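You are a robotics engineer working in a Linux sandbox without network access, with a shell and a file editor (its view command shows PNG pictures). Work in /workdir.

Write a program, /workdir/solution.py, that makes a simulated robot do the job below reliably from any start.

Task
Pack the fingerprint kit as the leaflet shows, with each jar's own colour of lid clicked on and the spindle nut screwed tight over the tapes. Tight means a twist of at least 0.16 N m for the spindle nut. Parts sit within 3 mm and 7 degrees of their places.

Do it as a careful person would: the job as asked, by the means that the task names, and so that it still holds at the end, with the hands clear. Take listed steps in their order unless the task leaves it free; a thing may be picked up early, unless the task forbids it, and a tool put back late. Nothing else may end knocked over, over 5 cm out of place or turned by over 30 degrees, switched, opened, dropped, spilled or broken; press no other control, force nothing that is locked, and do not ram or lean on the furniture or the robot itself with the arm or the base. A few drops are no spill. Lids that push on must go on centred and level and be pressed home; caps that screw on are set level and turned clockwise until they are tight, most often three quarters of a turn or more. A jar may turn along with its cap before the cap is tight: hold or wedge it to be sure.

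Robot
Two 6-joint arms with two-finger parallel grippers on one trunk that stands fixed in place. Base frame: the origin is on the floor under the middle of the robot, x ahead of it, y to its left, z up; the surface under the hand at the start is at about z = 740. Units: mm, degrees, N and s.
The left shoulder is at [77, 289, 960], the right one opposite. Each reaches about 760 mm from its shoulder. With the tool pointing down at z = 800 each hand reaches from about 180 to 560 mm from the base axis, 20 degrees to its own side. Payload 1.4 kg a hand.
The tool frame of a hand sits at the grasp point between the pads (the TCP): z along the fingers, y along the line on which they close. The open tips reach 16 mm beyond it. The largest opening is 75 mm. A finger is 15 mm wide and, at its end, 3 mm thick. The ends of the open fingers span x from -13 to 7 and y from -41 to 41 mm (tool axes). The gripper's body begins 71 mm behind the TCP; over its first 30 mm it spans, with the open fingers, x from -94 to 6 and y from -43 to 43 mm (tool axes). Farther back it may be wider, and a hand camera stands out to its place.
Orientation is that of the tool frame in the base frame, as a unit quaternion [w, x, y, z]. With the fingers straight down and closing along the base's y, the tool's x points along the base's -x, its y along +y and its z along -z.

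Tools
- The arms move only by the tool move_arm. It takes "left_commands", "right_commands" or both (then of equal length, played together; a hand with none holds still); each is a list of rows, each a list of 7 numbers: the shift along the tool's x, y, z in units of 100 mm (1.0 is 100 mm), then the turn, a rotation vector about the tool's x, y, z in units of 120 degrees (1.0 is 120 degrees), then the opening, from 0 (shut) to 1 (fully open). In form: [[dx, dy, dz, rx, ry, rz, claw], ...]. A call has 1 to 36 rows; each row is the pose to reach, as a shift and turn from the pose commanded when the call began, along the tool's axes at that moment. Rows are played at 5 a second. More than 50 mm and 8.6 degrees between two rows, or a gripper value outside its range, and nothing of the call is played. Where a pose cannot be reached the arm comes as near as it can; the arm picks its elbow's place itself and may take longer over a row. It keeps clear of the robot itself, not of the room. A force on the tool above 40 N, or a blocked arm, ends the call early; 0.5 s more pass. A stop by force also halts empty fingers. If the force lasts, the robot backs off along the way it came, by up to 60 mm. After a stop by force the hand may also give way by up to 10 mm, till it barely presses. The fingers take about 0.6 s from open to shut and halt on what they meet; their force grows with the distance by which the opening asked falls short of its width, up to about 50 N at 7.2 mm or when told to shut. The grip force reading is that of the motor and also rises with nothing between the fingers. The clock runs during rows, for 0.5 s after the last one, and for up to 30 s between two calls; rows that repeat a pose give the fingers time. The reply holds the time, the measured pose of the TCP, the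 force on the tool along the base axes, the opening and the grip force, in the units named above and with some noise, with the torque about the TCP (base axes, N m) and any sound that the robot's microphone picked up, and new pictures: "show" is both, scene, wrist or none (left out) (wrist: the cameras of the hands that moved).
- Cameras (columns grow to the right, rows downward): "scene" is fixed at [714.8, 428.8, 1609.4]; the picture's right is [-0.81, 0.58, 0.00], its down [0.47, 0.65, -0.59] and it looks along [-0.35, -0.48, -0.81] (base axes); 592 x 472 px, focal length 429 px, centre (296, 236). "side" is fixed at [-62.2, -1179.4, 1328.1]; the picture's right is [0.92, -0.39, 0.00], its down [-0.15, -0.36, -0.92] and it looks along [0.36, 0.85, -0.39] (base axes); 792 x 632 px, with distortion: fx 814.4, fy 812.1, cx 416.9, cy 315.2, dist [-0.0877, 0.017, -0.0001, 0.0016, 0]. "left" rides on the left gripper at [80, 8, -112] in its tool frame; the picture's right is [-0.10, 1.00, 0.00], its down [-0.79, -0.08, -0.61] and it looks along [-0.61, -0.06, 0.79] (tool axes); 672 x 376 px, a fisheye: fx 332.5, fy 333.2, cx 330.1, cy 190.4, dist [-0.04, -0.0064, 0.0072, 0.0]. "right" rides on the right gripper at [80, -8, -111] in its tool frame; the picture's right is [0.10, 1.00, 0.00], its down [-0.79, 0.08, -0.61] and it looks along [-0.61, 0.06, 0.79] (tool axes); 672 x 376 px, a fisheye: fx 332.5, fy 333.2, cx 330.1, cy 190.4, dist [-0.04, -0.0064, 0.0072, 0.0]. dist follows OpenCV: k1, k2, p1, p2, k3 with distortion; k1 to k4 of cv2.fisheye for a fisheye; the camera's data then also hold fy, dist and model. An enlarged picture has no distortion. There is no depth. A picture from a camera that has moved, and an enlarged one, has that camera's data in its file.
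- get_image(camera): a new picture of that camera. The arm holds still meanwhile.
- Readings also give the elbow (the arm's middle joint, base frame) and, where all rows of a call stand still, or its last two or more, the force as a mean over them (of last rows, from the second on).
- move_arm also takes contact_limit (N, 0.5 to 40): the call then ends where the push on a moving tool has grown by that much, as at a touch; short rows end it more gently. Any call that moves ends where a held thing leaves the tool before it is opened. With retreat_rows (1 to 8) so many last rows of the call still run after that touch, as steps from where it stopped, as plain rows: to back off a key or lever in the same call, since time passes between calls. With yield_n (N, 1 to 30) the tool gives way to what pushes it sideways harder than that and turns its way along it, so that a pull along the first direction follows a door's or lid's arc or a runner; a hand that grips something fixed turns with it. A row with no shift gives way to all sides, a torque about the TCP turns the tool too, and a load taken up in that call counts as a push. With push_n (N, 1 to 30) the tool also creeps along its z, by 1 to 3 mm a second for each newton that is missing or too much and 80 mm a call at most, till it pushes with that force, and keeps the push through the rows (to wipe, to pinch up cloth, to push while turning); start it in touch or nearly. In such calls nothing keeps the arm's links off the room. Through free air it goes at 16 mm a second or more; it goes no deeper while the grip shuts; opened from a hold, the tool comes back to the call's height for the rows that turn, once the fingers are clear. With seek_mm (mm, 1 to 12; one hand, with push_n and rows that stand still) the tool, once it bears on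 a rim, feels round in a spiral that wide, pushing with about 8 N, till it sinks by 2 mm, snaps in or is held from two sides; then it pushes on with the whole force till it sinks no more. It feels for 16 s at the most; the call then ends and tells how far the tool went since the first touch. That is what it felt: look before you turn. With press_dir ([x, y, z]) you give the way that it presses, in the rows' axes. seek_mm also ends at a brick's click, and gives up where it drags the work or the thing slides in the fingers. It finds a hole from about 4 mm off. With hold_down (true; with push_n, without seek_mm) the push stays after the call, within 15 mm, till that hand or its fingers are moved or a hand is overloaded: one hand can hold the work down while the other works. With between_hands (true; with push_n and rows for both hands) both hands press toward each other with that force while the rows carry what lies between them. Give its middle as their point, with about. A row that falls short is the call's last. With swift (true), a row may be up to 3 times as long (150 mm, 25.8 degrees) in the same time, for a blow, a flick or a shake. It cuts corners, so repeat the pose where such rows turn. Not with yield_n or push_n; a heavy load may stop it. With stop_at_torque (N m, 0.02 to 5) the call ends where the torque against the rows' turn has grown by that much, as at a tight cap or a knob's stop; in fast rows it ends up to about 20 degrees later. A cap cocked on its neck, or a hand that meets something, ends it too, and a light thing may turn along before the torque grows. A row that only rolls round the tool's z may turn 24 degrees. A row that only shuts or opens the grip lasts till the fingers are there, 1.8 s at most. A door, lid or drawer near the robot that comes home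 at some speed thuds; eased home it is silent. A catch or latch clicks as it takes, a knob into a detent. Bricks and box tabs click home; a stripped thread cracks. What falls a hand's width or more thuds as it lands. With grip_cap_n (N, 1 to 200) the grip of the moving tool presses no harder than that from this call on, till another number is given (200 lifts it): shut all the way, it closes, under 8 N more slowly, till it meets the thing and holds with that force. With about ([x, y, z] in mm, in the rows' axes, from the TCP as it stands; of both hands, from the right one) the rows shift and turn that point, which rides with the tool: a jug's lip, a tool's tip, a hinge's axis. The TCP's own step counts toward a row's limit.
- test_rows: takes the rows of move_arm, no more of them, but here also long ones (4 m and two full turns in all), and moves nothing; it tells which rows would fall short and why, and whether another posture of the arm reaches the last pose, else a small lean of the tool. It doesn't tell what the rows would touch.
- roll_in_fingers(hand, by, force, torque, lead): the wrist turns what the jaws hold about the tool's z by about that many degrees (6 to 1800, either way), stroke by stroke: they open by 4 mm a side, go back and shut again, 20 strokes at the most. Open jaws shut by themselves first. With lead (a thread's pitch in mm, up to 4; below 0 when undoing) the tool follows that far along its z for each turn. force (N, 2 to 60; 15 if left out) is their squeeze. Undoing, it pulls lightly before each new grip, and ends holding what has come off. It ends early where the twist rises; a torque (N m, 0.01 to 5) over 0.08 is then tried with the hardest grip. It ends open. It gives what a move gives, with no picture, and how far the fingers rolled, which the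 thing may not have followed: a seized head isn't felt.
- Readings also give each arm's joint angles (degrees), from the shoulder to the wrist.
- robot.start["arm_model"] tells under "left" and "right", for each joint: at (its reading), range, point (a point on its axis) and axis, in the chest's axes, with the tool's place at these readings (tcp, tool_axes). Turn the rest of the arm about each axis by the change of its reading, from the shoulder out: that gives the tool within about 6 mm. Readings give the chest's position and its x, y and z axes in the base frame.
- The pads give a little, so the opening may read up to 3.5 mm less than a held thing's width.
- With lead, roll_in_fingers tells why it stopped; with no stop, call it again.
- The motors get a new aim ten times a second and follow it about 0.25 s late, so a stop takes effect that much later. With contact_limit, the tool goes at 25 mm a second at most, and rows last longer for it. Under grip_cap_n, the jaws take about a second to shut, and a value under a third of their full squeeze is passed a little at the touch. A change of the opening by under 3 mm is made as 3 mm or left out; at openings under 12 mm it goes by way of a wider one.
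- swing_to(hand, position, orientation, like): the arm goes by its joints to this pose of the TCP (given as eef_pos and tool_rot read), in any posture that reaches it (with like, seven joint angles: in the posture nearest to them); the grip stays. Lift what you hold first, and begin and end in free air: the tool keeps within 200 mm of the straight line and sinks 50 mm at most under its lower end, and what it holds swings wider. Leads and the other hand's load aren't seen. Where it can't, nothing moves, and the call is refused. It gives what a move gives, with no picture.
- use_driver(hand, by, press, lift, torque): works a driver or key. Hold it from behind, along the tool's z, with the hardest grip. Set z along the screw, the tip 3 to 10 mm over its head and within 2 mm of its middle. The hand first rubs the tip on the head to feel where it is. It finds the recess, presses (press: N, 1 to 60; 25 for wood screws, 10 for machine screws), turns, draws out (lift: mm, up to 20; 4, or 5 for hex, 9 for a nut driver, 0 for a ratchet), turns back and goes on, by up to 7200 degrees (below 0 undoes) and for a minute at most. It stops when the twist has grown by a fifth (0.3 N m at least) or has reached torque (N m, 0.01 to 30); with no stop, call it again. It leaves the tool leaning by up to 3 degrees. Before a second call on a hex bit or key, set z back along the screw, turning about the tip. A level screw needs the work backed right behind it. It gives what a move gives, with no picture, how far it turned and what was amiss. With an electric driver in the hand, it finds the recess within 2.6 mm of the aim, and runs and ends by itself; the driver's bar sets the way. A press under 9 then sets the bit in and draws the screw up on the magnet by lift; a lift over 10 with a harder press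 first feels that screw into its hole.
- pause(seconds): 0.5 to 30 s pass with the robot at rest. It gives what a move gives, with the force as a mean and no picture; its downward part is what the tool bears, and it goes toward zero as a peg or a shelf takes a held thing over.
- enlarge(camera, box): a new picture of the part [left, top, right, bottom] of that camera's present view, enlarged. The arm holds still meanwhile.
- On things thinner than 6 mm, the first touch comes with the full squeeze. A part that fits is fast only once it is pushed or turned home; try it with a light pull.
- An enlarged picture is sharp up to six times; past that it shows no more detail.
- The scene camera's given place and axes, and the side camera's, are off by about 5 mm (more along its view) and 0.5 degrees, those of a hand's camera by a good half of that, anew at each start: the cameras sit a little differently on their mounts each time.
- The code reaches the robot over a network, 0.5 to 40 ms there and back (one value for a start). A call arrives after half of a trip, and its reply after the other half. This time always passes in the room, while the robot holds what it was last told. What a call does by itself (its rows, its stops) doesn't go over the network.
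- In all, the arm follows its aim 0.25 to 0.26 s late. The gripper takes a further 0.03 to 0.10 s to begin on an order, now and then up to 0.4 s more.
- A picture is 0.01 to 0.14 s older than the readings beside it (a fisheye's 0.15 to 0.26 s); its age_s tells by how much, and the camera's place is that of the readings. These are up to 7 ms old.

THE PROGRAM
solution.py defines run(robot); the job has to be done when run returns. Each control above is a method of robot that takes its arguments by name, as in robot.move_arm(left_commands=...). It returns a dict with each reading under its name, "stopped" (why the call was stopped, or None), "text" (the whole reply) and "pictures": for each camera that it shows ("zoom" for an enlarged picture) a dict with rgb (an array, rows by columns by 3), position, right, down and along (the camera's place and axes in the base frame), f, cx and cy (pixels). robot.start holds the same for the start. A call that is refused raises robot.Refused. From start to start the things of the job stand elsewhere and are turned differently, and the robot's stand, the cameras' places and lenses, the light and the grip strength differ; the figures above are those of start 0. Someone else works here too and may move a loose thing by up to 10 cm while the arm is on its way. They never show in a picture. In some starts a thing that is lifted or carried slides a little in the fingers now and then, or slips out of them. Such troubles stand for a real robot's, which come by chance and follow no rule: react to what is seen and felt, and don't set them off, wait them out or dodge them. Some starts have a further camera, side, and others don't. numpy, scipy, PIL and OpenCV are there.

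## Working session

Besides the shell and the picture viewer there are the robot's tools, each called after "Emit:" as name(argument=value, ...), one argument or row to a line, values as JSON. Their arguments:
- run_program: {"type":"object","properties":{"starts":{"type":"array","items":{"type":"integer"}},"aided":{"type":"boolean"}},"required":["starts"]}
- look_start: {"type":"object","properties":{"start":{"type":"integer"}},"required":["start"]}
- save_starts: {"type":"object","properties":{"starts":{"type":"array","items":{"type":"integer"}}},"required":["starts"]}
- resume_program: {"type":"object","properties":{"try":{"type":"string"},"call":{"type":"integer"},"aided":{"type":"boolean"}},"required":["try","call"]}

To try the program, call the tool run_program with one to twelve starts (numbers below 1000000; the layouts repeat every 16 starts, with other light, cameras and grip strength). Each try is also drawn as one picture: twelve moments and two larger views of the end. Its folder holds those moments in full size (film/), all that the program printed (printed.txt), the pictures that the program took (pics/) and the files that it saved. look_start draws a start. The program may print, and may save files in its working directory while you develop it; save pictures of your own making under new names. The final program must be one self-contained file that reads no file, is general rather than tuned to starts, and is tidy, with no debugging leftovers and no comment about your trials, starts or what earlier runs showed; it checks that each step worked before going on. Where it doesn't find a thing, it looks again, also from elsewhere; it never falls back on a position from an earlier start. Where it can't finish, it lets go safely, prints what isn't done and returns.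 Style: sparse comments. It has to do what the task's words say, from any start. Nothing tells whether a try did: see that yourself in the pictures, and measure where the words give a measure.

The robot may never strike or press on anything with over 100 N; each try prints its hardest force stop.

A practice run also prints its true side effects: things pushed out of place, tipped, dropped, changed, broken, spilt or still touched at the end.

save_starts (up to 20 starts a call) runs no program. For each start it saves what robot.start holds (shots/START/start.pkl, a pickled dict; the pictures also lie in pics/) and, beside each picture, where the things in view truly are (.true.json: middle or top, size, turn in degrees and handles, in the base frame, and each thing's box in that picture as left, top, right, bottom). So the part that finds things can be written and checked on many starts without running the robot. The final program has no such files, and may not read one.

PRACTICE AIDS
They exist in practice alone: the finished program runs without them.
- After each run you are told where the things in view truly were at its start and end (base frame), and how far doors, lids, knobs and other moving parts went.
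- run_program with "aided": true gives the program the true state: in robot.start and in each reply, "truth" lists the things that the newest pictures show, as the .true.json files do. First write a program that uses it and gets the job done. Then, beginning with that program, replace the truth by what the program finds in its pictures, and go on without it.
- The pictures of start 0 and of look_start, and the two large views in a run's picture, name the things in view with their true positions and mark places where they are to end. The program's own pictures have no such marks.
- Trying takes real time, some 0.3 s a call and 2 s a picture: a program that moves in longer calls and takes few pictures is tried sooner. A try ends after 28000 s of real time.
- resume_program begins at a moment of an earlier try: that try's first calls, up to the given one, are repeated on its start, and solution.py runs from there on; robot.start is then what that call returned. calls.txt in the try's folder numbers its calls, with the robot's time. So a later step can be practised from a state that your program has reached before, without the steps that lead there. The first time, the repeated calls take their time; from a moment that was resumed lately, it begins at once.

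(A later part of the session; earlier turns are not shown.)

```bash
cd /workdir && cat src/d_arm.py src/e_world.py
```

```text
from c2_detect import *
#MAIN


# ---------------------------------------------------------------- the arms

FRICTION = np.array([0.04, 0.3, 0.15, 0.55, 0.4, 0.45])
STIFFNESS = np.array([5.2, 6.1, 4.5, 0.38, 0.18, 0.16])
BACKLASH = np.array([0.137, 0.055, 0.015, 0.08, 0.04, 0.04])
SAG = np.array([0, 0.035, 0.045, 0.3, 0.6, 0])
WANDER = np.array([0.05, 0.06, 0.06, 0.09, 0.09, 0.09])
FOOTING = np.array([0, 0, -3, 0, -1.0, 0])
PARKED = np.array([-35, -35, 115, 70, 90, 0], float)
OPEN = 75.0
PAD = np.array([-0.5, 0, 11])
BODY = Solids([(pose(), FURNITURE.solids[1:2])])
FINGER = np.array([  # spheres: x, z, radius
    (5, 14.5, 1.5), (-0.5, 14.5, 1.5), (-6, 10, 2), (5, 8, 2), (-12, 4, 2.3), (4.5, 1, 2.5), (-4, 2, 2.5), (-19, -3, 2.8),
    (4, -7, 3.2), (-8, -8, 3), (-25, -11, 3.5), (3.5, -15, 4), (-10, -17, 4), (-33, -21, 5), (2, -24, 5.5), (-15, -27, 6),
    (-42, -31, 7), (0, -35, 8), (-20, -38, 8.5), (-55, -42, 8), (-3, -48, 11), (-25, -52, 11), (-48, -52, 10), (-68, -49, 9),
    (-86, -51, 9)])
HAND = np.vstack([grid(range(-84, 0, 20), (-33, -11, 11, 33), [-70], [11]), grid([-44], [0], (-100, -130, -160), [30]),
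                  (-85, 0, -95, 18), grid(range(0, 70, 15), [0], [-120], [9]),
                  moved(pose((85, 0, -115)) @ spin(Y, -37), grid(*[(-5.5, 5.5)] * 3, [7]))])
LIMBS = {1: grid([0], [0], range(135, 270, 65), [42]), 2: np.c_[between((0, 0, 30), (245, 0, 60), 5), np.full(5, 36)],
         3: np.array([(0, 0, 0, 38), (50, 0, -74, 38), (78, 0, -74, 34)])}


def limb_spheres(side, q):
    frames = links(side, q)
    return np.concatenate([moved(frames[i], spheres) for i, spheres in LIMBS.items()], -2)


def hand_spheres(side, opening):
    x, z, radius = FINGER.T
    hand = HAND + np.outer(HAND[:, 0] >= 0, [0, 8 * side, 0, 0])
    return np.vstack([np.c_[x, sign * (opening / 2 + radius), z, radius] for sign in (1, -1)] + [hand])


class Arm:
    """Moves one arm, and learns how its true pose differs from what its motors read."""

    def __init__(self, robot, belief, name):
        self.robot, self.belief, self.name, self.side = robot, belief, name, SIDES[name]
        self.errors = belief.add(np.r_[0.8, 0.7, 0.7, 3.5, 3, 3, 0.02 + BACKLASH / 4, 0.03 + SAG / 4])
        self.wander = belief.add(WANDER)
        self.base = belief.add([13, 7, 4, 0.3, 0.5, 0.5])
        self.mount = belief.add([3, 3, 3, 0.3, 0.3, 0.3])
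        self.leads = np.array([-FRICTION, FRICTION])
        self.play, self.q, self.opening, self.load, self.heard = np.zeros(6), None, OPEN, None, ''
        self.snags = []  # tool poses near which something went wrong
        self.read(robot.start)
        self.command = forward(self.side, self.q)
        self.eye = inverse(self.command) @ Picture(robot.start['pictures'][name]).nominal

    def read(self, reply, path=()):
        get = lambda key: np.array(reply[f'{self.name}_{key}'])
        q = get('joint angles')[[0, 1, 3, 4, 5, 6]]
        T, turn = forward(self.side, q), Rotation.from_quat(np.roll(get('tool_rot'), -1))
        miss = np.r_[get('eef_pos') - T[:3, 3], (turn * Rotation.from_matrix(T[:3, :3].T)).as_rotvec(degrees=True)]
        rates = jacobian(self.side, q) * np.repeat([np.pi / 180, 1], 3)[:, None]
        q = q + np.linalg.solve(rates.T @ rates + np.eye(6), rates.T @ miss)
        if self.q is not None:
            steps = np.diff(np.vstack([self.q, *path, q]), axis=0)
            for step in steps:
                self.play = np.clip(self.play + step / 0.15, -1, 1)
            self.belief.fade(self.wander, np.exp(-abs(steps).sum(0) / 10 - abs(steps).sum() / 100), WANDER)
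        self.q, self.width = q, float(get('gripper_width'))
        self.force, self.torque = get('force'), get('ft_torque')
        self.heard += str(reply.get('heard') or '')
        self.clock = reply['clock']  #DBG

    def offsets(self, x, q):
        """True joint angles less their readings: zero errors, play, sag, and a shift of the arm's foot that fades at full stretch."""
        *frames, tool = links(self.side, q)
        reach = np.hypot(*np.moveaxis(np.array(frames + [tool])[..., :2, 3] - shoulder(self.side)[:2], -1, 0))
        hand = (reach[4] + reach[6]) / 2
        weight = np.stack([0 * hand, 11 * reach[2] + 9 * reach[3] + 13 * hand - 33 * reach[1],
                           9 * (reach[3] - reach[2]) + 13 * (hand - reach[2]), 12 * (hand - reach[3]),
                           700 * np.cos(np.radians(q[..., 4])), 0 * hand], -1) / 1000
        zero, play, sag = np.split(x[..., self.errors], 3, -1)
        nudge = pose(shoulder(self.side)) @ from_twist(0.01 * (FOOTING + x[..., self.base])) @ pose(-shoulder(self.side))
        shift = 100 * (backward(self.side, nudge @ tool) - q)
        shift *= 8.6 / np.maximum(abs(shift).max(-1, keepdims=True), 8.6)
        return zero + (play - BACKLASH) * self.play + (sag + SAG) * weight + shift + x[..., self.wander]

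    def locate(self, x, q=None):
        q = self.q if q is None else q
        return forward(self.side, q + self.offsets(x, q))

    def camera(self, x, picture):
        return self.locate(x) @ self.eye @ from_twist(x[..., self.mount])

    @property
    def pose(self):
        return self.locate(self.belief.mean)

    def solids(self, whole=True):
        """What hides things from a camera; the hand's own sees only the fingers."""
        groups = [(self.pose, finger_shape(self.width).solids)]
        if whole:
            limbs = limb_spheres(self.side, backward(self.side, self.pose))
            spheres = np.vstack([limbs, moved(self.pose, hand_spheres(self.side, 0)[-17:])])
            groups.append((pose(), np.c_[spheres[:, [0, 1, 2, 3, 3, 3]], np.ones(len(spheres))]))
        return groups

    def solve(self, T):
        """The readings at which the tool truly has these poses."""
        q = true = backward(self.side, T)
        for _ in range(6):
            q = true - self.offsets(self.belief.mean, q)
        return q

    def leeway(self, q):
        """Room to the joint limits and to the robot's body; the robot enforces both on its readings."""
        spheres = moved(forward(self.side, q), hand_spheres(self.side, 90))
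        return np.minimum(slack(q), (BODY.distance(spheres[..., :3], 45) - spheres[..., 3]).min(-1) - 4)

    def send(self, path, opening=None, hold=0, **options):
        """Plays one row for each set of joint angles; returns why the arm stopped short, if it did."""
        self.opening = self.opening if opening is None else float(np.clip(opening, 0, OPEN))
        path = np.vstack([path] + [path[-1]] * hold)
        if not np.isfinite(path).all():
            raise Failure('a pose is out of reach')
        for part in np.array_split(path, (len(path) + 35) // 36):
            poses = forward(self.side, part)
            rows = np.c_[to_twist(inverse(self.command) @ poses) / np.repeat([100, 120], 3), np.full(len(part), self.opening / OPEN)]
            reply = self.robot.move_arm(**{f'{self.name}_commands': rows.tolist()}, **options)
            extra = {k: v for k, v in reply.items() if v and not k.startswith(('left', 'right', 'chest', 'clock', 'pictures', 'text'))}; lines = [l for l in reply['text'].split('\n') if not l.startswith(('left_', 'right_', 'chest', 'clock')) and 'joints allow' not in l]  #DBG
            if extra or lines: log('    REPLY', extra, lines)  #DBG
            if reply['stopped'] or 'out of reach' in reply['text']:
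                self.read(reply)
                self.command = forward(self.side, self.q)
                return reply['stopped'] or 'out of reach'
            self.read(reply, part[:-hold - 3])
            self.command = poses[-1]
        return ''

    @property
    def aim(self):
        return backward(self.side, self.command)

    def sync(self):
        """Gives the last command anew, since a stop of either arm shifts the commands of both."""
        position, turn = self.command[:3, 3], np.roll(Rotation.from_matrix(self.command[:3, :3]).as_quat(), 1)
        with suppress(self.robot.Refused):
            self.read(self.robot.swing_to(hand=self.name, position=position.tolist(), orientation=turn.tolist(),
                                          like=np.insert(self.aim, 2, 0).tolist()))
            return  #DBG
        log('    SYNC REFUSED')  #DBG

    def follow(self, *legs, speed=1.0, **options):
        """Runs through legs of joint angles, easing in and out, and leading each joint by its friction at the end."""
        rows = self.aim[None]
        for leg in legs:
            path = np.vstack([rows[-1], leg])
            if not np.isfinite(path).all():
                raise Failure('a pose is out of reach')
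            path = np.vstack([np.linspace(a, b, 8, endpoint=False) for a, b in zip(path, path[1:])] + [path[-1]])
            poses = forward(self.side, path)
            steps = to_twist(inverse(poses[:-1]) @ poses[1:])
            clock = np.r_[0, np.cumsum(np.maximum(norm(steps[:, :3], axis=1) / 44, norm(steps[:, 3:], axis=1) / 7.2) / speed + 1e-6)]
            moments = easing(int(clock[-1]) + 3) * clock[-1]
            rows = np.vstack([rows, np.array([np.interp(moments, clock, joint) for joint in path.T]).T])
        rows[-1] += self.lead(rows[-1] - rows[-3])
        return self.send(rows[1:], **options)

    def slide(self, T, point=np.zeros(3), step=12, hold=2, **options):
        """A straight move that brings a point of the tool to its place; wrist joints that are nearly right stay put."""
        start, goal = self.pose, self.solve(T)
        still = abs(goal - self.q) < [0, 0, 0, 0, 0.6, 0.6]
        near = self.locate(self.belief.mean, np.where(still, self.q, goal))
        way = to_twist(inverse(start) @ pose(locus(T, point) - locus(near, point)) @ near)
        count = int(max(norm(way[:3]), 5 * norm(way[3:])) / step) + 3 if np.isfinite(way).all() else 1
        path = self.solve(start @ from_twist(np.outer(easing(count), way)))
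        self.goal = np.where(still, self.q, path[-1])
        return self.send(path + np.where(still, self.aim - path[-1], self.lead(path[-1] - self.q)), hold=hold, **options)

    def lead(self, change):
        share = np.clip(change / 0.06, -1, 1)
        return self.leads.mean(0) + share * (self.leads[1] - self.leads[0]) / 2

    def lower(self, T, point=np.zeros(3), tolerance=np.inf):
        """Comes down to a pose in free air, anew if it lands too far aside, and learns how far the joints trail."""
        for attempt in range(4):
            if attempt:
                self.slide(raised(T, 8), point, hold=0)
                self.sync()
            start = self.q
            if self.slide(T, point):
                raise Failure('the arm was stopped on its way down')
            for j in np.flatnonzero(abs(self.goal - start) > 0.4):
                self.leads[int(self.goal[j] > start[j]), j] += 0.2 * np.clip(self.goal[j] - self.q[j], -0.3, 0.3)
            miss = locus(self.pose, point) - locus(T, point)
            log('    lower', miss, 'dq', self.goal - start, 'err', self.goal - self.q)  #DBG
            if norm(miss[:2]) < tolerance and abs(miss[2]) < 2 * tolerance:
                return
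        if norm(miss) > 2.5 * tolerance:
            raise Failure('the hand does not get to its place')

    def bear(self, force=np.zeros(3), torque=np.zeros(3), point=np.zeros(3), rows=1, **options):
        """Aims each joint beyond its reading by as much as gives this force and torque at a point of the tool."""
        rates = jacobian(self.side, backward(self.side, self.pose))
        effort = rates.T @ np.r_[force / 1000, torque + np.cross(self.pose[:3, :3] @ point, force) / 1000]
        return self.send(np.linspace(self.aim, self.q + effort / STIFFNESS, rows + 1)[1:], **options)

    def rise(self, height):
        """Goes straight up, as far as the arm reaches."""
        poses = raised(self.pose, np.arange(height, 0, -5))
        reachable = self.leeway(self.solve(poses)) > min(0, self.leeway(self.q)) - 1
        if reachable.any():
            self.slide(poses[reachable.argmax()])

    def seek(self):
        """Feels round for a hole under the held thing."""
        self.send(self.aim[None], hold=2, push_n=8, seek_mm=4, press_dir=(-self.command[2, :3]).tolist())
        self.command = forward(self.side, self.q)
        self.sync()

    def twist(self, poses, torque):
        """Turns through the poses; returns whether the torque ended that early."""
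        path = self.solve(poses)
        return 'torque' in self.send(path + self.lead(path[-1] - path[-2]), hold=1, stop_at_torque=torque)

    def squeeze(self, force):
        self.send(self.aim[None], 0, hold=2, grip_cap_n=force)

    def open(self, opening):
        self.send(self.aim[None], opening, hold=2)
from d_arm import *
#MAIN


# ---------------------------------------------------------------- the kit

Grip = namedtuple('Grip', 'width tips heading')  # height of the fingertips over the foot; heading None: any
Kind = namedtuple('Kind', 'shape patch foot entry squeeze grips')  # foot: its height at the start; entry: the way into its seat
DEPTH = 22
JARS = Kind(JAR, ((20.5, 20.5), 0, 44), 0, DEPTH, 35, [Grip(42, 25, None)])
LIDS = Kind(LID, ((22.4, 22.4), 0, 15), 0, 10, 50, [Grip(44.8, 2.5, None)])
CARDS = Kind(CARD, ((8, 28), 14, 66, False), 8, DEPTH, 18, [Grip(56, 44, 0), Grip(16, 42, 90)])
TAPES = Kind(TAPE, ((27, 27), 0, 24), 0, 50, 25, [Grip(54, 5, None)])
NUTS = Kind(NUT, ((18, 18), 0, 18), 0, 12, 25, [Grip(36, 4, None), Grip(36, 9, None)])
TORCHES = Kind(TORCH, ((12.5, 12.5), 0, 84), 0, DEPTH, 35, [Grip(28.8, 64, None)])
LOUPES = Kind(LOUPE, ((19, 19), 0, 40), 0, DEPTH, 30, [Grip(35, 29, None)])
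BRUSHES = Kind(BRUSH, ((6, 6), 20, 82), 6, DEPTH, 15, [Grip(24, 112, None)])
WANDS = Kind(WAND, ((8, 8), 82, 102), 6, DEPTH, 35, [Grip(15.8, 80, None)])
KIT = [  # in the leaflet's order: name, kind, colour, place of the foot on the caddy, what it rests on
    ('black jar', JARS, BLACK, (-125, -40, -DEPTH), None),
    ('white jar', JARS, WHITE, (-60, -40, -DEPTH), None),
    ('red jar', JARS, RED, (5, -40, -DEPTH), None),
    ('black lid', LIDS, BLACK, (-125, -40, 36 - DEPTH), 'black jar'),
    ('white lid', LIDS, WHITE, (-60, -40, 36 - DEPTH), 'white jar'),
    ('red lid', LIDS, RED, (5, -40, 36 - DEPTH), 'red jar'),
    ('white cards', CARDS, WHITE, (66, -40, -DEPTH), None),
    ('black cards', CARDS, BLACK, (104, -40, -DEPTH), None),
    ('ink box', CARDS, BLUE, (142, -40, -DEPTH), None),
    ('lower tape', TAPES, YELLOW, (125, 40, 0), None),
    ('upper tape', TAPES._replace(entry=26), YELLOW, (125, 40, 24), 'lower tape'),
    ('spindle nut', NUTS, BLACK, (125, 40, 50), 'upper tape'),
    ('torch', TORCHES, PURPLE, (-5, 42, -DEPTH), None),
    ('loupe', LOUPES, BRASS, (53, 42, -DEPTH), None),
    ('outer brush', BRUSHES, ORANGE, (-140, 42, -DEPTH), None),
    ('inner brush', BRUSHES, ORANGE, (-98, 42, -DEPTH), None),
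    ('wand', WANDS, BLACK, (-56, 42, -DEPTH), None)]


class Thing:
    def __init__(self, belief, name, shape, patch=None):
        self.belief, self.name, self.shape, self.patch = belief, name, shape, patch
        self.block = belief.add(np.ones(6))
        self.base = self.pivot = self.parent = None

    def put(self, T, sigma, parent=None):
        """The uncertainty is about the thing's foot in the parent's axes or, in a hand, about the pads in upright axes."""
        local = T if parent is None else inverse(parent.pose) @ T
        up = local[:3, 2]
        self.pivot = pose(PAD, np.c_[np.cross(Y, up), Y, up]) if isinstance(parent, Arm) else pose(local[:3, 3])
        self.base, self.parent = inverse(self.pivot) @ local, parent
        self.belief.fade(self.block, 0, sigma)

    def local(self, x):
        return self.pivot @ from_twist(x[..., self.block]) @ self.base

    def locate(self, x):
        return self.local(x) if self.parent is None else self.parent.locate(x) @ self.local(x)

    @property
    def pose(self):
        return self.locate(self.belief.mean)

    @property
    def known(self):
        return self.base is not None


class Part(Thing):
    def __init__(self, belief, name, kind, colour, seat, support):
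        super().__init__(belief, name, kind.shape, Patch(colour, *kind.patch))
        self.kind, self.seat, self.support = kind, pose(seat), support
        self.is_round, self.done = kind.grips[0].heading is None, False
        self.origin, self.last, self.denied = None, None, []

    def lose(self):
        self.last, self.base = self.pose[:3, 3], None

    def deny(self, reason):
        self.lose()
        self.denied.append(self.last)
        raise Failure(reason)

    def stand(self, T, spread):
        lean = 1.0 if self.kind.foot else 0.05
        self.put(T, [spread, spread, 0.1 + lean / 3, lean, lean, 0.01 if self.is_round else spread])


class FixedCamera:
    def __init__(self, belief, name, picture):
        self.name, self.picture = name, picture
        self.block = belief.add([7, 7, 7, 0.5, 0.5, 0.5])

    def camera(self, x, picture):
        place = picture.nominal[:3, 3]
        return pose(place) @ from_twist(x[..., self.block]) @ pose(-place) @ picture.nominal


class World:
    """What is known of the things on the table, kept up to date from the cameras."""

    def __init__(self, robot):
        self.robot, self.belief = robot, Belief()
        self.arms = [Arm(robot, self.belief, name) for name in SIDES]
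        pictures = robot.start['pictures']
        self.cameras = [FixedCamera(self.belief, name, Picture(pictures[name])) for name in ('scene', 'side') if name in pictures]
        self.caddy = Thing(self.belief, 'caddy', CADDY, Patch(GREEN, (170, 80), TABLE - DECK, 0, False))
        self.leaflet = Thing(self.belief, 'leaflet', LEAFLET, Patch(GREEN, (1, 73), 11, 80, False))
        self.racks = [Thing(self.belief, 'brush rack', BRUSH_RACK), Thing(self.belief, 'card rack', CARD_RACK)]
        self.parts = {row[0]: Part(self.belief, *row) for row in KIT}

    def things(self, *left_out):
        things = [self.caddy, *self.parts.values(), *self.racks, self.leaflet]
        return [thing for thing in things if thing.known and thing not in left_out]

    def robot_solids(self, source):
        return [(pose(), FURNITURE.solids[1:])] + [group for arm in self.arms for group in arm.solids(whole=arm is not source)]

    def view(self, source, picture):
        return View(picture, source.camera(self.belief.mean, picture), Solids(self.robot_solids(source)))

    def fit(self, source, picture, thing, blinds):
        relative = lambda x: inverse(source.camera(x, picture)) @ thing.locate(x)
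        to_camera = inverse(source.camera(self.belief.mean, picture))
        # The line where a part enters the caddy looks like its foot, so the deck hides a little more than it does.
        groups = blinds + [(raised(other.pose, 2.5 * (other is self.caddy)), other.shape.cores) for other in self.things(thing)]
        fit = Fit(picture, thing.shape, *self.belief.predict(relative), Solids([(to_camera @ T, rows) for T, rows in groups]))
        share, count = (0.55, 60) if thing is self.caddy else (0.36 if isinstance(source, Arm) else 0.6, 20)
        agrees = fit.share > share + 0.03 * fit.surprise and fit.surprise < 9
        fit.good, fit.amiss = agrees and fit.count >= count, not agrees and fit.size >= count
        log('     ', source.name, thing.name, 'ok' if fit.good else 'NO', 'share', fit.share, 'n', fit.count, 'of', fit.size, 'sur', fit.surprise, to_twist(inverse(fit.guess) @ fit.pose)) if fit.count and not getattr(self, 'quiet', 0) else 0  #DBG
        return fit, relative

    def observe(self, source, picture, things, doubts={}):
        """Fits each thing to the picture and learns from it; a doubt is a way in which it may have shifted meanwhile."""
        blinds, fits, belief = self.robot_solids(source), {}, self.belief
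        for thing in things:
            if isinstance(thing.parent, Arm) and thing in doubts: self.dump(source.name, thing.name, picture.nominal, name='h%03d.pkl' % (self.shots + 1))  #DBG
            fit, relative = self.fit(source, picture, thing, blinds)
            merit = lambda other, weight=50 / max(fit.size, 30): weight * other.score - other.surprise ** 2 / 2
            before = belief.mean, belief.cov
            options = [(merit(fit) + 4, fit, before)]
            for block, shift, sigma in doubts.get(thing, ()) if fit.share < 0.8 or fit.surprise > 4 else ():
                belief.mean, belief.cov = (value.copy() for value in before)
                belief.mean[block] += shift
                belief.loosen(block, sigma)
                self.quiet = True  #DBG
                other, _ = self.fit(source, picture, thing, blinds)
                self.quiet = False  #DBG
                options += [(merit(other), other, (belief.mean, belief.cov))] * int(other.good)
            _, fit, (belief.mean, belief.cov) = max(options, key=lambda option: option[0])
            if fit is not options[0][1]: log('    DOUBT', thing.name, source.name, 'share', options[0][1].share, fit.share, 'merit', options[0][0], _, to_twist(inverse(options[0][1].guess) @ fit.pose))  #DBG
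            if fit.good:
                self.belief.update(relative, fit.pose, fit.information, fit.pull)
            fits[thing] = fit
            if fit.good and isinstance(source, Arm): pickle.dump(dict(arm=source.name, q=source.q, play=source.play, load=source.load and source.load.name, thing=thing.name, held=thing.parent is source, pose=fit.pose, info=fit.information, pull=fit.pull, nominal=picture.nominal, t=float(source.clock), share=fit.share, count=fit.count, shot=getattr(self, 'shots', 0) + 1), open('fits.pkl', 'ab'))  #DBG
            self.draw(picture, fit)  #DBG
        self.save(source, picture)  #DBG
        return fits

    def draw(self, picture, fit):  #DBG
        if not hasattr(picture, 'drawn'): picture.drawn = cv2.resize((255 * (picture.rgb[:, :, ::-1] / 255) ** 0.7).astype(np.uint8), None, fx=1.5, fy=1.5, interpolation=cv2.INTER_CUBIC)  #DBG
        if fit.count:  #DBG
            for (u, v), hit in zip(picture.project(apply(fit.pose, fit.rows[:, 0])) * 1.5 + 0.25, fit.hits): cv2.circle(picture.drawn, (int(u * 4), int(v * 4)), 3, ((0, 255, 0) if fit.good else (255, 255, 0)) if hit else (0, 0, 255), -1, cv2.LINE_AA, 2)  #DBG
    def dump(self, *args, name=None):  #DBG
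        file = name or 'd%03d.pkl' % self.shots  #DBG
        robots = [self.robot] + [a.robot for a in self.arms]; self.robot = self.arms[0].robot = self.arms[1].robot = None  #DBG
        def state(o): return {k: v for k, v in vars(o).items() if isinstance(v, (np.ndarray, float, bool, int, type(None)))}  #DBG
        things = [self.caddy, *self.parts.values(), *self.racks, self.leaflet]  #DBG
        name = lambda o: o and o.name  #DBG
        pickle.dump(dict(args=args, belief=state(self.belief), world=state(self), arms=[(state(a), name(a.load)) for a in self.arms], things=[(state(t), name(t.parent)) for t in things]), open(file, 'wb'))  #DBG
        self.robot, self.arms[0].robot, self.arms[1].robot = robots  #DBG
    def restore(self, file):  #DBG
        d = pickle.load(open(file, 'rb')); things = [self.caddy, *self.parts.values(), *self.racks, self.leaflet]; by = {o.name: o for o in things + self.arms}  #DBG
        vars(self.belief).update(d['belief']); vars(self).update({k: v for k, v in d['world'].items() if k != 'robot'})  #DBG
        for a, (st, load) in zip(self.arms, d['arms']): st.pop('robot', 0); vars(a).update(st); a.load = by.get(load)  #DBG
        for t, (st, parent) in zip(things, d['things']): vars(t).update(st); t.parent = by.get(parent)  #DBG
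        return d['args']  #DBG
    def save(self, source, picture):  #DBG
        self.shots = getattr(self, 'shots', 0) + 1  #DBG
        log('   shot', self.shots, 't', max(float(a.clock) for a in self.arms))  #DBG
        if hasattr(picture, 'drawn'): cv2.imwrite('s%03d.jpg' % self.shots, picture.drawn, [cv2.IMWRITE_JPEG_QUALITY, 85])  #DBG

    def near(self, point, radius):
        things = sorted(self.things(self.caddy, self.leaflet), key=lambda thing: norm(thing.pose[:2, 3] - point[:2]))
        return [self.caddy] * self.caddy.known + [thing for thing in things if norm(thing.pose[:2, 3] - point[:2]) < radius]

    def snap(self, source):
        return Picture(self.robot.get_image(camera=source.name)['pictures'][source.name])

    def zoom(self, source, point, size):
        """An enlarged picture, so many mm wide, around a point; None if the camera doesn't show it."""
        place = source.camera(self.belief.mean, source.picture)
        local = apply(inverse(place), point[None])
        centre = source.picture.project(local)[0]
        if local[0, 2] < 20 or not source.picture.holds(centre):
            return None
        half = np.minimum(max(size * source.picture.focal[0] / norm(local), source.picture.size[0] / 6), source.picture.size) / 2
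        centre = np.clip(centre, half, source.picture.size - half)
        box = [int(value) for value in (*(centre - half), *(centre + half))]
        return Picture(self.robot.enlarge(camera=source.name, box=box)['pictures']['zoom'])

    def look(self, arm, part, doubts):
        """What the hand's camera shows near the tool."""
        arm.picture = self.snap(arm)
        doubts = {part: [(part.block, *doubt) for doubt in doubts], self.caddy: [(arm.wander, 0, 5 * WANDER)]}
        return self.observe(arm, arm.picture, self.near(arm.pose[:3, 3], 130), doubts)

    def misses(self, arm, part, fit):
        """Whether edges and colour in the hand's last picture speak against the part being at its place."""
        if fit.size < 20 or fit.good and fit.share > 0.7:
            return False
        colour = part.patch.match([self.view(arm, arm.picture)], part.pose[None])[0]
        log('  colour', colour, 'share', fit.share, fit.size)  #DBG
        return fit.share + max(colour, 0) / 2 < 0.55

    def watch(self, part, doubts):
        """What the fixed cameras show near a part."""
        point, doubts = locus(part.pose, 25 * Z), {part: [(part.block, *doubt) for doubt in doubts]}
        shots = [(camera, self.zoom(camera, point, 220)) for camera in self.cameras]
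        return [self.observe(camera, picture, self.near(point, 130), doubts) for camera, picture in shots if picture]

    def check_mount(self, arm, picture):
        relative = lambda x: inverse(arm.camera(x, picture)) @ arm.locate(x)
        fit = Fit(picture, finger_shape(arm.width), *self.belief.predict(relative), Solids([]))
        if fit.share > 0.6: pickle.dump(dict(arm=arm.name, q=arm.q, play=arm.play, thing='fingers', pose=fit.pose, info=fit.information, pull=fit.pull, nominal=picture.nominal, t=float(arm.clock)), open('fits.pkl', 'ab'))  #DBG
        if fit.share > 0.6:
            self.belief.update(relative, fit.pose, 0.3 * fit.information, 0.3 * fit.pull)
```

```bash
cd /workdir && cat src/g_plan.py
```

```text
from f_survey import *
#MAIN


# ---------------------------------------------------------------- planning

PITCHES = np.r_[-30:30:5, 30:61:1.25]
SPARE = 12
Plan = namedtuple('Plan', 'cost arm grip grasp site')


def grasps(grip):
    """Tool poses in a part's frame, by pitch and heading."""
    headings = np.arange(0, 360, 12.0) if grip.heading is None else grip.heading + np.array([0.0, 180])
    turns = tool_pose(np.zeros(3), headings, PITCHES[:, None]) @ pose(-PAD)
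    tips = moved(turns, np.insert(FINGER[:2], 1, 0, axis=1))
    return raised(turns, grip.tips - (tips[..., 2] - tips[..., 3]).min(-1))


def hover_height(part, grip):
    return part.shape.spheres[:, 2].max() - grip.tips + 30


def heading_of(T):
    return np.degrees(np.arctan2(-T[0, 1], T[1, 1]))


def arc(side, start, end):
    """Tool poses that swing about the shoulder and keep what is held upright."""
    ends, leans = [], []
    for T in (start, end):
        x, y, _ = T[:3, 3] - shoulder(side)
        swing = np.degrees(np.arctan2(y, x))
        ends.append([swing, np.hypot(x, y), T[2, 3], swing + wrap(heading_of(T) - swing)])
        leans.append(spin(Z, -heading_of(T)) @ pose(turn=T[:3, :3]))
    share = np.linspace(0, 1, 16)
    swing, radius, height, heading = np.linspace(*ends, len(share)).T
    position = shoulder(side) * [1, 1, 0] + np.c_[radius * np.cos(np.radians(swing)), radius * np.sin(np.radians(swing)), height]
    return pose(position) @ spin(Z, heading) @ leans[0] @ from_twist(np.outer(share, to_twist(inverse(leans[0]) @ leans[1])))


class Planner(Surveyor):
    def obstacles(self, arm, *left_out):
        other = next(other for other in self.arms if other is not arm)
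        hand = moved(forward(other.side, PARKED), hand_spheres(other.side, OPEN))
        low, high = hand[:, :3].min(0) - 20, hand[:, :3].max(0) + 20
        groups = [(pose(), FURNITURE.solids), (pose(), Shape().solid((low + high) / 2, (high - low) / 2).solids)]
        return groups + [(thing.pose, thing.shape.solids) for thing in self.things(*left_out)]

    def gaps(self, arm, poses, spheres, obstacles):
        """How far the spheres that ride on the tool, and those of the limbs, are from the obstacles."""
        spheres = np.concatenate([moved(poses, spheres), limb_spheres(arm.side, backward(arm.side, poses))], -2)
        return obstacles.distance(spheres[..., :3], 80) - spheres[..., 3], norm(spheres[..., :3] - poses[..., None, :3, 3], axis=-1)

    def rate(self, arm, poses, opening, lift, groups, margin=0):
        """The cost of lowering the hand to each of these poses; infinite where it can't be done."""
        flat = poses.reshape(-1, 4, 4)
        q, above, cost = arm.solve(flat), arm.solve(raised(flat, lift)), np.full(len(flat), np.inf)
        usable = (arm.leeway(q) > margin + 0.5) & (arm.leeway(above) > margin)
        heights = np.r_[np.linspace(0, lift, 4), lift + 25, lift + 50]
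        q, elbow, stack = q[usable], np.minimum(q, above)[usable, 2], raised(flat[usable][:, None], heights)
        if usable.any():
            gaps, far = self.gaps(arm, stack, hand_spheres(arm.side, opening), Solids(groups))
            room = (gaps / (1.5 + 0.04 * far)).min(1)
            strain = (np.maximum(60 - elbow, 0) / 14) ** 2 + (np.maximum(11 - slack(q), 0) / 3) ** 2 + ((q[:, 4] - 90) / 25) ** 2
            strain += (q[:, 5] / 120) ** 2 + (lean_of(flat[usable] @ DOWN) / 30) ** 2
            for T in arm.snags:
                strain += 8 * np.exp(-((to_twist(inverse(T) @ flat[usable]) / np.repeat([120, 25], 3)) ** 2).sum(1))
            cost[usable] = np.where(room.min(1) > -0.15, strain + 3 * np.maximum(2.5 - room.min(1), 0) ** 2 + np.maximum(2.5 - room, 0).mean(1) * 10, np.inf)
        return cost.reshape(poses.shape[:-2])

    def rate_grasps(self, part, T, lift):
        """For each arm and grip, the costs of taking or leaving the part at this pose, by pitch and heading."""
        costs = {}
        for arm in self.arms:
            for grip in part.kind.grips:
                palm = moved(grasps(grip), HAND)
                fits = (Solids([(pose(), part.shape.solids)]).distance(palm[..., :3]) - palm[..., 3]).min(-1) > 3
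                height = max(lift, hover_height(part, grip))
                cost = self.rate(arm, T @ grasps(grip), grip.width + SPARE, height, self.obstacles(arm, part), margin=2.5)
                costs[arm, grip] = np.where(fits, cost + 4 * part.kind.grips.index(grip), np.inf)
        return costs

    def plan(self, part):
        """The best way to take a part to its seat, or else to a free site from which it can be taken there."""
        def join(first, second, extra=0, site=None):
            totals = {key: first[key] + second[key].min(1, keepdims=True) + extra for key in first}
            arm, grip = key = min(totals, key=lambda key: totals[key].min())
            return Plan(totals[key].min(), arm, grip, grasps(grip).reshape(-1, 4, 4)[totals[key].argmin()], site)

        source = self.rate_grasps(part, part.pose, 0)
        seat = self.rate_grasps(part, self.caddy.pose @ part.seat, part.kind.entry + 25)
        best = join(source, seat)
        log('direct', best.cost)  #DBG
        if best.cost > 20 and part.kind not in (BRUSHES, WANDS):
            for site in self.free_sites(part):
                relay = self.rate_grasps(part, site, 0)
                best = min(best, join(source, relay, join(relay, seat).cost + 8, site), key=lambda plan: plan.cost)
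        if not np.isfinite(best.cost):
            raise Failure('no grip reaches it')
        log('plan', part.name, best.cost, best.arm.name, best.grip, 'pitch', np.degrees(np.arcsin(-best.grasp[2, 0])), 'heading', heading_of(part.pose @ best.grasp), 'site', None if best.site is None else best.site[:2, 3], 'q', best.arm.solve(part.pose @ best.grasp))  #DBG
        return best

    def plan_strokes(self, nut):
        """The grasp from which the hand turns the nut farthest with ease, and that angle."""
        options = []
        for (arm, grip), costs in self.rate_grasps(nut, nut.pose, 0).items():
            for count in range(1, 17):
                costs = np.maximum(costs, np.roll(costs, 1, axis=1))
                grasp = grasps(grip).reshape(-1, 4, 4)[costs.argmin()]
                options.append((Plan(costs.min() + 200 / count, arm, grip, grasp, None), 12.0 * count))
        plan, sweep = min(options, key=lambda option: option[0].cost)
        log('strokes', plan.cost, plan.arm.name, 'pitch', np.degrees(np.arcsin(-plan.grasp[2, 0])), 'heading', heading_of(nut.pose @ plan.grasp), sweep)  #DBG
        if not np.isfinite(plan.cost):
            raise Failure('no grip can turn it')
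        return plan, sweep

    def free_sites(self, part):
        solids = Solids([(pose(), FURNITURE.solids[1:])] + [(thing.pose, thing.shape.solids) for thing in self.things(part)])
        room = solids.distance(self.tabletop + 20 * Z, 100)
        reach = np.max([norm(self.tabletop[:, :2] - shoulder(side)[:2], axis=1) for side in (1, -1)], 0)
        merit, sites = np.where(room > 50, room - np.maximum(reach, 450) / 3, -np.inf), []
        while len(sites) < 8 and np.isfinite(merit).any():
            sites.append(self.tabletop[merit.argmax()])
            merit[norm(self.tabletop - sites[-1], axis=1) < 70] = -np.inf
        return pose(np.reshape(sites, (-1, 3)))

    def travel(self, arm, goal, opening=None):
        """Takes the tool up, across and down to a pose, clear of everything."""
        arm.sync()
        start, load, self.venture = arm.pose, arm.load, (arm, goal)
        spheres = hand_spheres(arm.side, max(arm.width, opening or 0))
        if load:
            spheres = np.vstack([spheres, moved(load.local(self.belief.mean), load.shape.spheres)])
        obstacles, best = Solids(self.obstacles(arm, load)), (-np.inf, None)
        lowest = min(start[2, 3], goal[2, 3])
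        for height, radius in grid(np.arange(lowest, 1120, 25), (800, 540, 440, 360)):
            tops = []
            for T in (start, goal):
                out = (T[:3, 3] - shoulder(arm.side)) * [1, 1, 0]
                tops.append(pose(max(height - T[2, 3], 0) * Z - unit(out) * max(norm(out) - radius, 0)) @ T)
            legs = [arc(arm.side, a, b) for a, b in zip([start, *tops], [*tops, goal])]
            paths = [arm.solve(leg[1:]) for leg in legs]
            if arm.leeway(np.vstack(paths)).min() > min(0, arm.leeway(arm.q)) - 1:
                gaps = self.gaps(arm, np.array(legs), spheres, obstacles)[0]
                wanted = np.minimum(20, np.array([gaps[0, 0], np.full(gaps.shape[-1], 99), gaps[2, -1]])[:, None] - 2)
                least = np.minimum(wanted, 0.3 * wanted) - 1
                room = ((gaps - least) / (wanted - least)).min()
                if room > best[0]:
                    best = room, [path for path, leg in zip(paths, legs) if norm(leg[0] - leg[-1]) > 0.01]
                if room >= 1:
                    break
        log('  travel', arm.name, goal[:3, 3], 'via', height, radius, 'room', best[0])  #DBG
        if best[0] < 0.4: self.dump(arm.name, goal, opening)  #DBG
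        if best[0] < 0:
            raise Failure('the way there is blocked')
        if arm.follow(*best[1], opening=opening, hold=2, speed=0.8 if load else 1):
            raise Failure('the arm was stopped on its way')

    def park(self, arm):
        if self.leaflet.known and arm.pose[2, 3] < 925:
            self.travel(arm, arm.locate(self.belief.mean, PARKED))
        super().park(arm)
```

```bash
cd /workdir && cat src/h_job.py; cat t22.py; cat mk.sh; cat st.py
```

```text
from g_plan import *
#MAIN


# ---------------------------------------------------------------- the job

CREEP = np.array([0.18, 0.07, 0.18, 0.05, 0.3, 0.05])
SLIDES = {way: (np.r_[way * Z, 0, 0, 0], [0.5, 0.2, 1.5, 0.2, 1, 0.2]) for way in range(-16, 13, 4)}
SLIPS = [doubt for way, doubt in SLIDES.items() if way <= 0] + [(0, 10 * CREEP)]
KNOCKS = [*SLIDES.values(), (0, 10 * CREEP), (0, 25 * CREEP)]
SEATED = [0.7, 0.7, 1.5, 1.0, 1.0, 1.0]
PECKS = np.vstack([np.zeros((2, 3)), 1.6 * circle(5), 3.2 * circle(6)])
TIGHT = 0.24


def centred(T, part):
    """A part's pose in the tool's frame, once the fingers have squared it up between them."""
    up = unit(T[:3, 2] * [1, 0, 1])
    side = unit(T[:3, 1] - up * (up @ T[:3, 1])) if part.is_round else max(Y, -Y, np.cross(up, Y), np.cross(Y, up), key=lambda v: v @ T[:3, 1])
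    return pose(T[:3, 3] * [1, 0, 1], np.c_[np.cross(side, up), side, up])


class Packer(Planner):
    def reach_for(self, part, plan):
        """Brings the open fingers around a part, looking twice on the way down."""
        arm = plan.arm
        target = lambda height: raised(part.pose @ plan.grasp, height)
        for other in self.arms:
            if other is not arm:
                self.park(other)
        lift = hover_height(part, plan.grip)
        self.travel(arm, target(lift), min(OPEN, plan.grip.width + SPARE))
        for height, tolerance in ((lift - 20, np.inf), (0, 1.5)):
            fit = self.look(arm, part, [(0, [5, 5, 0, 0, 0, 0 if part.is_round else 5])])[part]
            if not part.done and self.misses(arm, part, fit):
                part.deny('it is not where it was seen')
            arm.lower(target(height), PAD, tolerance)

    def grips(self, plan, force):
        plan.arm.squeeze(force)
        log('  gripped', plan.arm.width)  #DBG
        return abs(plan.arm.width - plan.grip.width) < 5

    def take(self, part, plan):
        arm = plan.arm
        self.reach_for(part, plan)
        log('  off', to_twist(inverse(part.pose @ plan.grasp) @ arm.pose))  #DBG
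        if not self.grips(plan, part.kind.squeeze):
            part.deny('the fingers did not close on it')
        part.origin = part.pose
        part.put(arm.pose @ centred(inverse(arm.pose) @ part.pose, part), [1, 0.4, 0.7, 0.7, 0.7, 0.7], arm)
        arm.load = part
        arm.rise(30)
        self.check_load(arm, KNOCKS)
        log('  in hand', to_twist(plan.grasp @ part.local(self.belief.mean)), arm.width)  #DBG

    def check_load(self, arm, doubts=SLIPS):
        """Measures how the part sits in the fingers."""
        part = arm.load
        if arm.width < 6:
            raise Failure('it has slipped out of the fingers')
        self.belief.loosen(part.block, CREEP)
        return self.look(arm, part, doubts)

    def holding(self, arm, T):
        """The tool pose that puts the held part at this pose."""
        return T @ inverse(arm.load.local(self.belief.mean))

    def foot(self, arm):
        return arm.load.local(self.belief.mean)[:3, 3]

    def seat(self, part):
        return self.caddy.pose @ part.seat

    def offset(self, part):
        return (inverse(self.seat(part)) @ part.pose)[:3, 3]

    def bring(self, arm, seat, entry):
        """Carries the held part to over a seat; returns the tool's pose by the part's height over that seat."""
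        part = arm.load
        turns = spin(Z, np.arange(0, 360, 6.0 if part.is_round else 180))
        for spare in (1, 4, 8):
            costs = self.rate(arm, self.holding(arm, raised(seat() @ turns, spare)), arm.width + SPARE, entry + 25, self.obstacles(arm, part))
            if np.isfinite(costs.min()):
                break
        else:
            raise Failure('its place is out of reach')
        turn = turns[costs.argmin()]
        target = lambda height: self.holding(arm, raised(seat() @ turn, height))
        log('  bring', spare, costs.min(), heading_of(target(0)), arm.solve(target(0)))  #DBG
        self.travel(arm, target(entry + 26 + 12 * (part.kind.shape is TAPE)))
        return target

    def release(self, plan, parent):
        arm, part = plan.arm, plan.arm.load
        resting = part.pose
        arm.open(arm.width + SPARE)
        arm.load = None
        part.put(resting, SEATED, parent)
        arm.rise(hover_height(part, plan.grip))
        return self.look(arm, part, [(0, [2, 2, 8, 3, 3, 0])])[part]

    def set_down(self, plan):
        arm, part = plan.arm, plan.arm.load
        entry = DEPTH if plan.site[2, 3] > TABLE + 3 else 0
        target = self.bring(arm, lambda: plan.site, entry)
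        for height in (entry + 10, -1):
            self.check_load(arm)
            arm.slide(target(height), self.foot(arm), step=6)
        self.release(plan, None)
        rest = plan.site @ spin(Z, yaw_of(inverse(plan.site) @ part.pose))
        part.stand(pose([*part.pose[:2, 3], rest[2, 3]], rest[:3, :3]), 1.5)

    def align(self, arm, doubts):
        """Looks at the held part over the caddy, with the fixed cameras too where the hand's own leaves doubt."""
        part = arm.load
        seen = [self.check_load(arm, doubts)]
        if not seen[0][part].good: log('  NOT SEEN in hand')  #DBG
        spread = np.diag(self.belief.predict(lambda x: inverse(self.caddy.locate(x)) @ part.locate(x))[1])
        log('  align', self.offset(part), lean_of(part.pose), '+-', np.sqrt(spread), 'force', arm.force)  #DBG
        if spread[:2].sum() > 0.25 or not (seen[0][part].good and seen[0][self.caddy].good):
            seen += self.watch(part, [] if seen[0][part].good else doubts)
            log('  watched', self.offset(part), lean_of(part.pose))  #DBG
        fits = [fits[self.caddy] for fits in seen]
        if any(fit.amiss for fit in fits) and not any(fit.size >= 20 and fit.share > 0.58 for fit in fits):
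            raise Failure('the caddy is not where it was seen')

    def sinks(self, arm, T, height):
        """Lowers the held part; returns whether nothing held it up, or else whether it is seen in its seat below that height."""
        part, before = arm.load, arm.force[2]
        arm.slide(T, self.foot(arm), step=4)
        miss = locus(arm.pose, self.foot(arm)) - locus(T, self.foot(arm))
        log('  entered', miss, height, 'force', arm.force[2] - before)  #DBG
        if norm(miss / [2, 2, 1]) < 2.3 and arm.force[2] - before < 6 and arm.width > 6:
            return True
        if part.kind is NUTS:
            arm.seek()
        self.align(arm, [])
        return self.offset(part)[2] < height and norm(self.offset(part)[:2]) < 4 and lean_of(part.pose) < 5

    def enter(self, arm, target):
        """Lowers the held part into its seat, trying all around where it lands on the rim."""
        part, entry, doubts = arm.load, arm.load.kind.entry, SLIPS
        stages = [(entry - 8, entry - 4.5)] + [(-0.5, 8)] * (part.kind not in (LIDS, NUTS))
        for aside in pose(PECKS):
            for height, tolerance in ((entry + 13, np.inf), (entry + 3, 1.5)):
                self.align(arm, doubts)
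                arm.lower(aside @ target(height), self.foot(arm), tolerance)
            if all(self.sinks(arm, aside @ target(depth), height) for depth, height in stages):
                return
            log('  RIM')  #DBG
            arm.slide(target(entry + 24))
            doubts = KNOCKS
        raise Failure('it does not go in')

    def press(self, arm):
        lid, rest = arm.load, arm.aim
        arm.heard = ''
        for force in (14, 22, 29, 35):
            arm.bear(-force * Z, point=self.foot(arm), rows=3, hold=2)
            log('  press', force, self.offset(lid), lean_of(lid.pose), arm.force, arm.torque)  #DBG
            if 'snap' in arm.heard:
                break
        arm.send(np.linspace(arm.aim, rest, 4)[1:], hold=2)
        if 'snap' not in arm.heard:
            self.check_load(arm, KNOCKS)
            if self.offset(lid)[2] > 1.2:
                raise Failure('it did not click')

    def start_thread(self, arm, target):
        seat = self.seat(arm.load)
        poses = seat @ spin(-Z, np.arange(0, 91, 5.0)) @ inverse(seat) @ target(self.offset(arm.load)[2] - 1)
        usable = np.isfinite(self.rate(arm, poses, arm.width + SPARE, 30, self.obstacles(arm, arm.load))).cumprod().sum()
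        log('  first stroke', 5 * usable - 5)  #DBG
        if usable > 1:
            arm.twist(poses[:usable], TIGHT)

    def insert(self, plan):
        arm, part = plan.arm, plan.arm.load
        target = self.bring(arm, lambda: self.seat(part), part.kind.entry)
        self.enter(arm, target)
        if part.kind is LIDS:
            self.press(arm)
        elif part.kind is NUTS:
            self.start_thread(arm, target)
        part.done = part.kind in (LIDS, NUTS)
        fit = self.release(plan, self.caddy)
        log('  seated', fit.good, fit.amiss, self.offset(part), lean_of(part.pose), 'caddy', self.caddy.pose[:3, 3])  #DBG
        if not part.done:
            if fit.amiss and self.misses(arm, part, fit):
                part.deny('it did not stay in its place')
            if norm(self.offset(part)) > 8 or lean_of(part.pose) > 8:
                raise Failure('it does not sit right')
            part.put(self.seat(part) @ spin(Z, yaw_of(inverse(self.seat(part)) @ part.pose)), SEATED, self.caddy)
            part.done = True

    def tighten(self, nut):
        """Turns the nut clockwise, stroke by stroke, till it is down and its torque stops the hand twice."""
        plan, sweep = self.plan_strokes(nut)
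        arm, stops = plan.arm, 0
        self.reach_for(nut, plan)
        grasp = spin(Z, yaw_of(inverse(self.seat(nut)) @ nut.pose)) @ plan.grasp
        tool = lambda angles: raised(self.seat(nut), self.offset(nut)[2] - 0.5) @ spin(-Z, angles) @ grasp
        for _ in range(int(3000 / sweep) + 4):
            low = self.offset(nut)[2] < 1
            if not self.grips(plan, 50 if low else 20):
                raise Failure('the fingers did not close on it')
            stopped = arm.twist(tool(np.linspace(0, sweep, int(sweep / (2.5 if low else 7)) + 2)[1:]), TIGHT)
            log('  stroke', self.offset(nut), 'head', heading_of(arm.pose), 'T', arm.torque, 'w', arm.width, arm.heard)  #DBG
            stops = stops + 1 if stopped else 0
            arm.open(plan.grip.width + SPARE)
            if stops >= (2 if low else 4):
                break
            turned = sweep / 2 + wrap(heading_of(tool(sweep / 2)) - heading_of(arm.pose))
            arm.follow(arm.solve(tool(np.linspace(turned, 0, 12)[1:])), hold=1)
            self.belief.loosen(nut.block, [0, 0, 0.4, 0, 0, 0])
            if self.look(arm, nut, [(0, [2, 2, 3, 3, 3, 0])])[self.caddy].amiss:
                raise Failure('the caddy is not where it was seen')
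        arm.rise(hover_height(nut, plan.grip))
        if not (low and stops >= 2):
            raise Failure('it does not screw down tight')
        return True

    @property
    def carrier(self):
        return next((arm for arm in self.arms if arm.load), None)

    def withdraw(self, arm):
        arm.sync()
        if arm.load:
            arm.squeeze(arm.load.kind.squeeze)
            if arm.width < 6:
                arm.load.lose()
                arm.load = None
        if arm.pose[2, 3] < 925:
            if not arm.load:
                arm.open(max(arm.opening, arm.width + SPARE))
            arm.rise(60)

    def take_stock(self):
        for arm in self.arms:
            self.withdraw(arm)
        if self.carrier:
            self.check_caddy(self.fixed_shots() + [(self.carrier, self.snap(self.carrier))])
        else:
            self.survey()
        self.unsure = False

    def attempt(self, step, part, tries):
        """Repeats a step till it says that it is done, and takes stock after each failure."""
        for arm in self.arms:
            arm.snags.clear()
        for _ in range(tries):
            try:
                if self.unsure:
                    self.take_stock()
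                self.venture = None
                if step(part):
                    return True
            except (Failure, self.robot.Refused) as failure:
                log('FAILURE', part.name, failure)  #DBG
                self.dump()  #DBG
                print(f'{part.name}: {failure}')
                self.unsure = True
                if self.venture:
                    self.venture[0].snags.append(self.venture[1])
        return False

    def put_back(self, part):
        if self.carrier:
            sites = [part.origin, *self.free_sites(part)]
            self.set_down(self.way._replace(site=sites[np.clip(self.setbacks - 3, 0, len(sites) - 1)]))
        return True

    def pack(self, part):
        """Moves a part to its seat or to a site on the way; after two failures with it in hand, it is put back."""
        if not part.known:
            raise Failure('it is not to be seen')
        if not (part.done or self.carrier):
            self.way, self.setbacks = self.plan(part), 0
            self.take(part, self.way)
        if self.carrier:
            self.setbacks += 1
            if self.setbacks > 2:
                self.put_back(part)
            elif self.way.site is not None:
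                self.set_down(self.way)
            else:
                self.insert(self.way)
        return part.done

    def work(self):
        """Packs all parts in order; returns what is left undone."""
        self.unsure, self.venture, undone = True, None, []
        for part in self.parts.values():
            log('=====', part.name, time.process_time()); self.dump() if self.caddy.known else 0  #DBG
            if self.carrier or part.support in undone or not self.attempt(self.pack, part, 8):
                undone.append(part.name)
                self.attempt(self.put_back, part, 3)
            elif part.kind is NUTS and not self.attempt(self.tighten, part, 3):
                undone.append(f'{part.name} (not tight)')
        return undone


def run(robot):
    packer = Packer(robot)
    undone = packer.work()
    for arm in packer.arms:
        try:
            packer.withdraw(arm)
            if not arm.load:
                packer.park(arm)
        except (Failure, robot.Refused) as failure:
            print(f'{arm.name} hand: {failure}')
    print('Not done: ' + ', '.join(undone) if undone else 'The kit is packed.')
import off,f_survey,os,sys,c2_detect
from off import *
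orig=Patch.search
cur=[None];R=[]
def search(s,*a):
    r=orig(s,*a)
    part=next((t for t in cur[0].parts.values() if t.patch is s),None)
    if part: R.append((part,r))
    return r
Patch.search=search
class P(Packer):
    def __init__(s,r): super().__init__(r);cur[0]=s
for s in map(int,sys.argv[1:]):
    os.remove(f'v/world{s}.pkl');R.clear()
    w=world(s,P);out=''
    for part,r in R:
        own=max([sc for sc,T in r if part.known and norm(T[:2,3]-part.pose[:2,3])<20],default=0)
        junk=max([(sc,*T[:2,3]) for sc,T in r if all(norm(T[:2,3]-o.pose[:2,3])>25 for o in w.parts.values() if o.known)],default=(0,0,0))
        if own-junk[0]<0.35 or own<0.5: out+=' %s %.2f junk %.2f(%.0f,%.0f);'%(part.name,own,*junk)
    print(s,out)
#!/bin/bash
# mk.sh [-f] files... : concatenates into solution.py; -f strips the #DBG lines
python3 - "$@" <<'P'
import sys
files=sys.argv[1:];final=files[0]=='-f';out=''
for f in files[final:]:
    s=open(f).read()
    if '#MAIN\n' in s: s=s.split('#MAIN\n',1)[1]
    out+=s
if final: out=''.join(l for l in out.splitlines(True) if '#DBG' not in l)
compile(out,'solution.py','exec')
open('solution.py','w').write(out)
P
import sys,re,glob
# st.py run : one line per part and start
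for d in sorted(glob.glob('runs/%s_start*'%sys.argv[1]),key=lambda s:int(s.split('start')[1])):
    if len(sys.argv)>2 and d.split('start')[1] not in sys.argv[2:]: continue
    print('##',d[5:]);cur=None;out=[]
    for l in open(d+'/log.txt'):
        if l.startswith('====='):
            cur=[' '.join(l.split()[1:-1])];out.append(cur)
        elif cur is None: continue
        elif l.startswith('plan'):
            m=re.search(r'([\d.]+) (left|right) Grip\(width=([\d.]+).*pitch (-?\d+)',l);cur.append('%s%s/%.0f%s%s'%(m[2][0].upper(),m[4],float(m[1]),'e' if m[3]=='56' else '','' if 'site None' in l else '>'))
        elif l.startswith('  RIM'): cur.append('RIM')
        elif 'NOT SEEN' in l: cur.append('ns')
        elif 'since the first touch' in l: cur.append('seek')
        elif l.startswith('FAILURE'): cur.append('F(%s)'%l.split(cur[0])[1].strip()[:24])
        elif l.startswith('strokes'): cur.append('strokes '+' '.join(l.split()[i] for i in (2,4,-1)))
        elif 'snap' in l and 'REPLY' in l: cur.append('snap')
        elif 'REPLY' in l and 'stopped' not in l and 'heard' not in l: pass
        elif 'REPLY' in l: cur.append('<%s>'%re.sub(r'stopped in row \d+ \(\w+ hand\): ','',l.split("': '")[1])[:26] if "': '" in l else '<?>')
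    for c in out:
        r=[]
        for x in c[1:]:
            if r and r[-1][0]==x: r[-1][1]+=1
            else: r.append([x,1])
        s=' '.join(x+('*%d'%n if n>1 else '') for x,n in r)
        if len(r)>1+('lid' in c[0]) or '-a' in sys.argv: print('  ',c[0]+':',s[:330])
```

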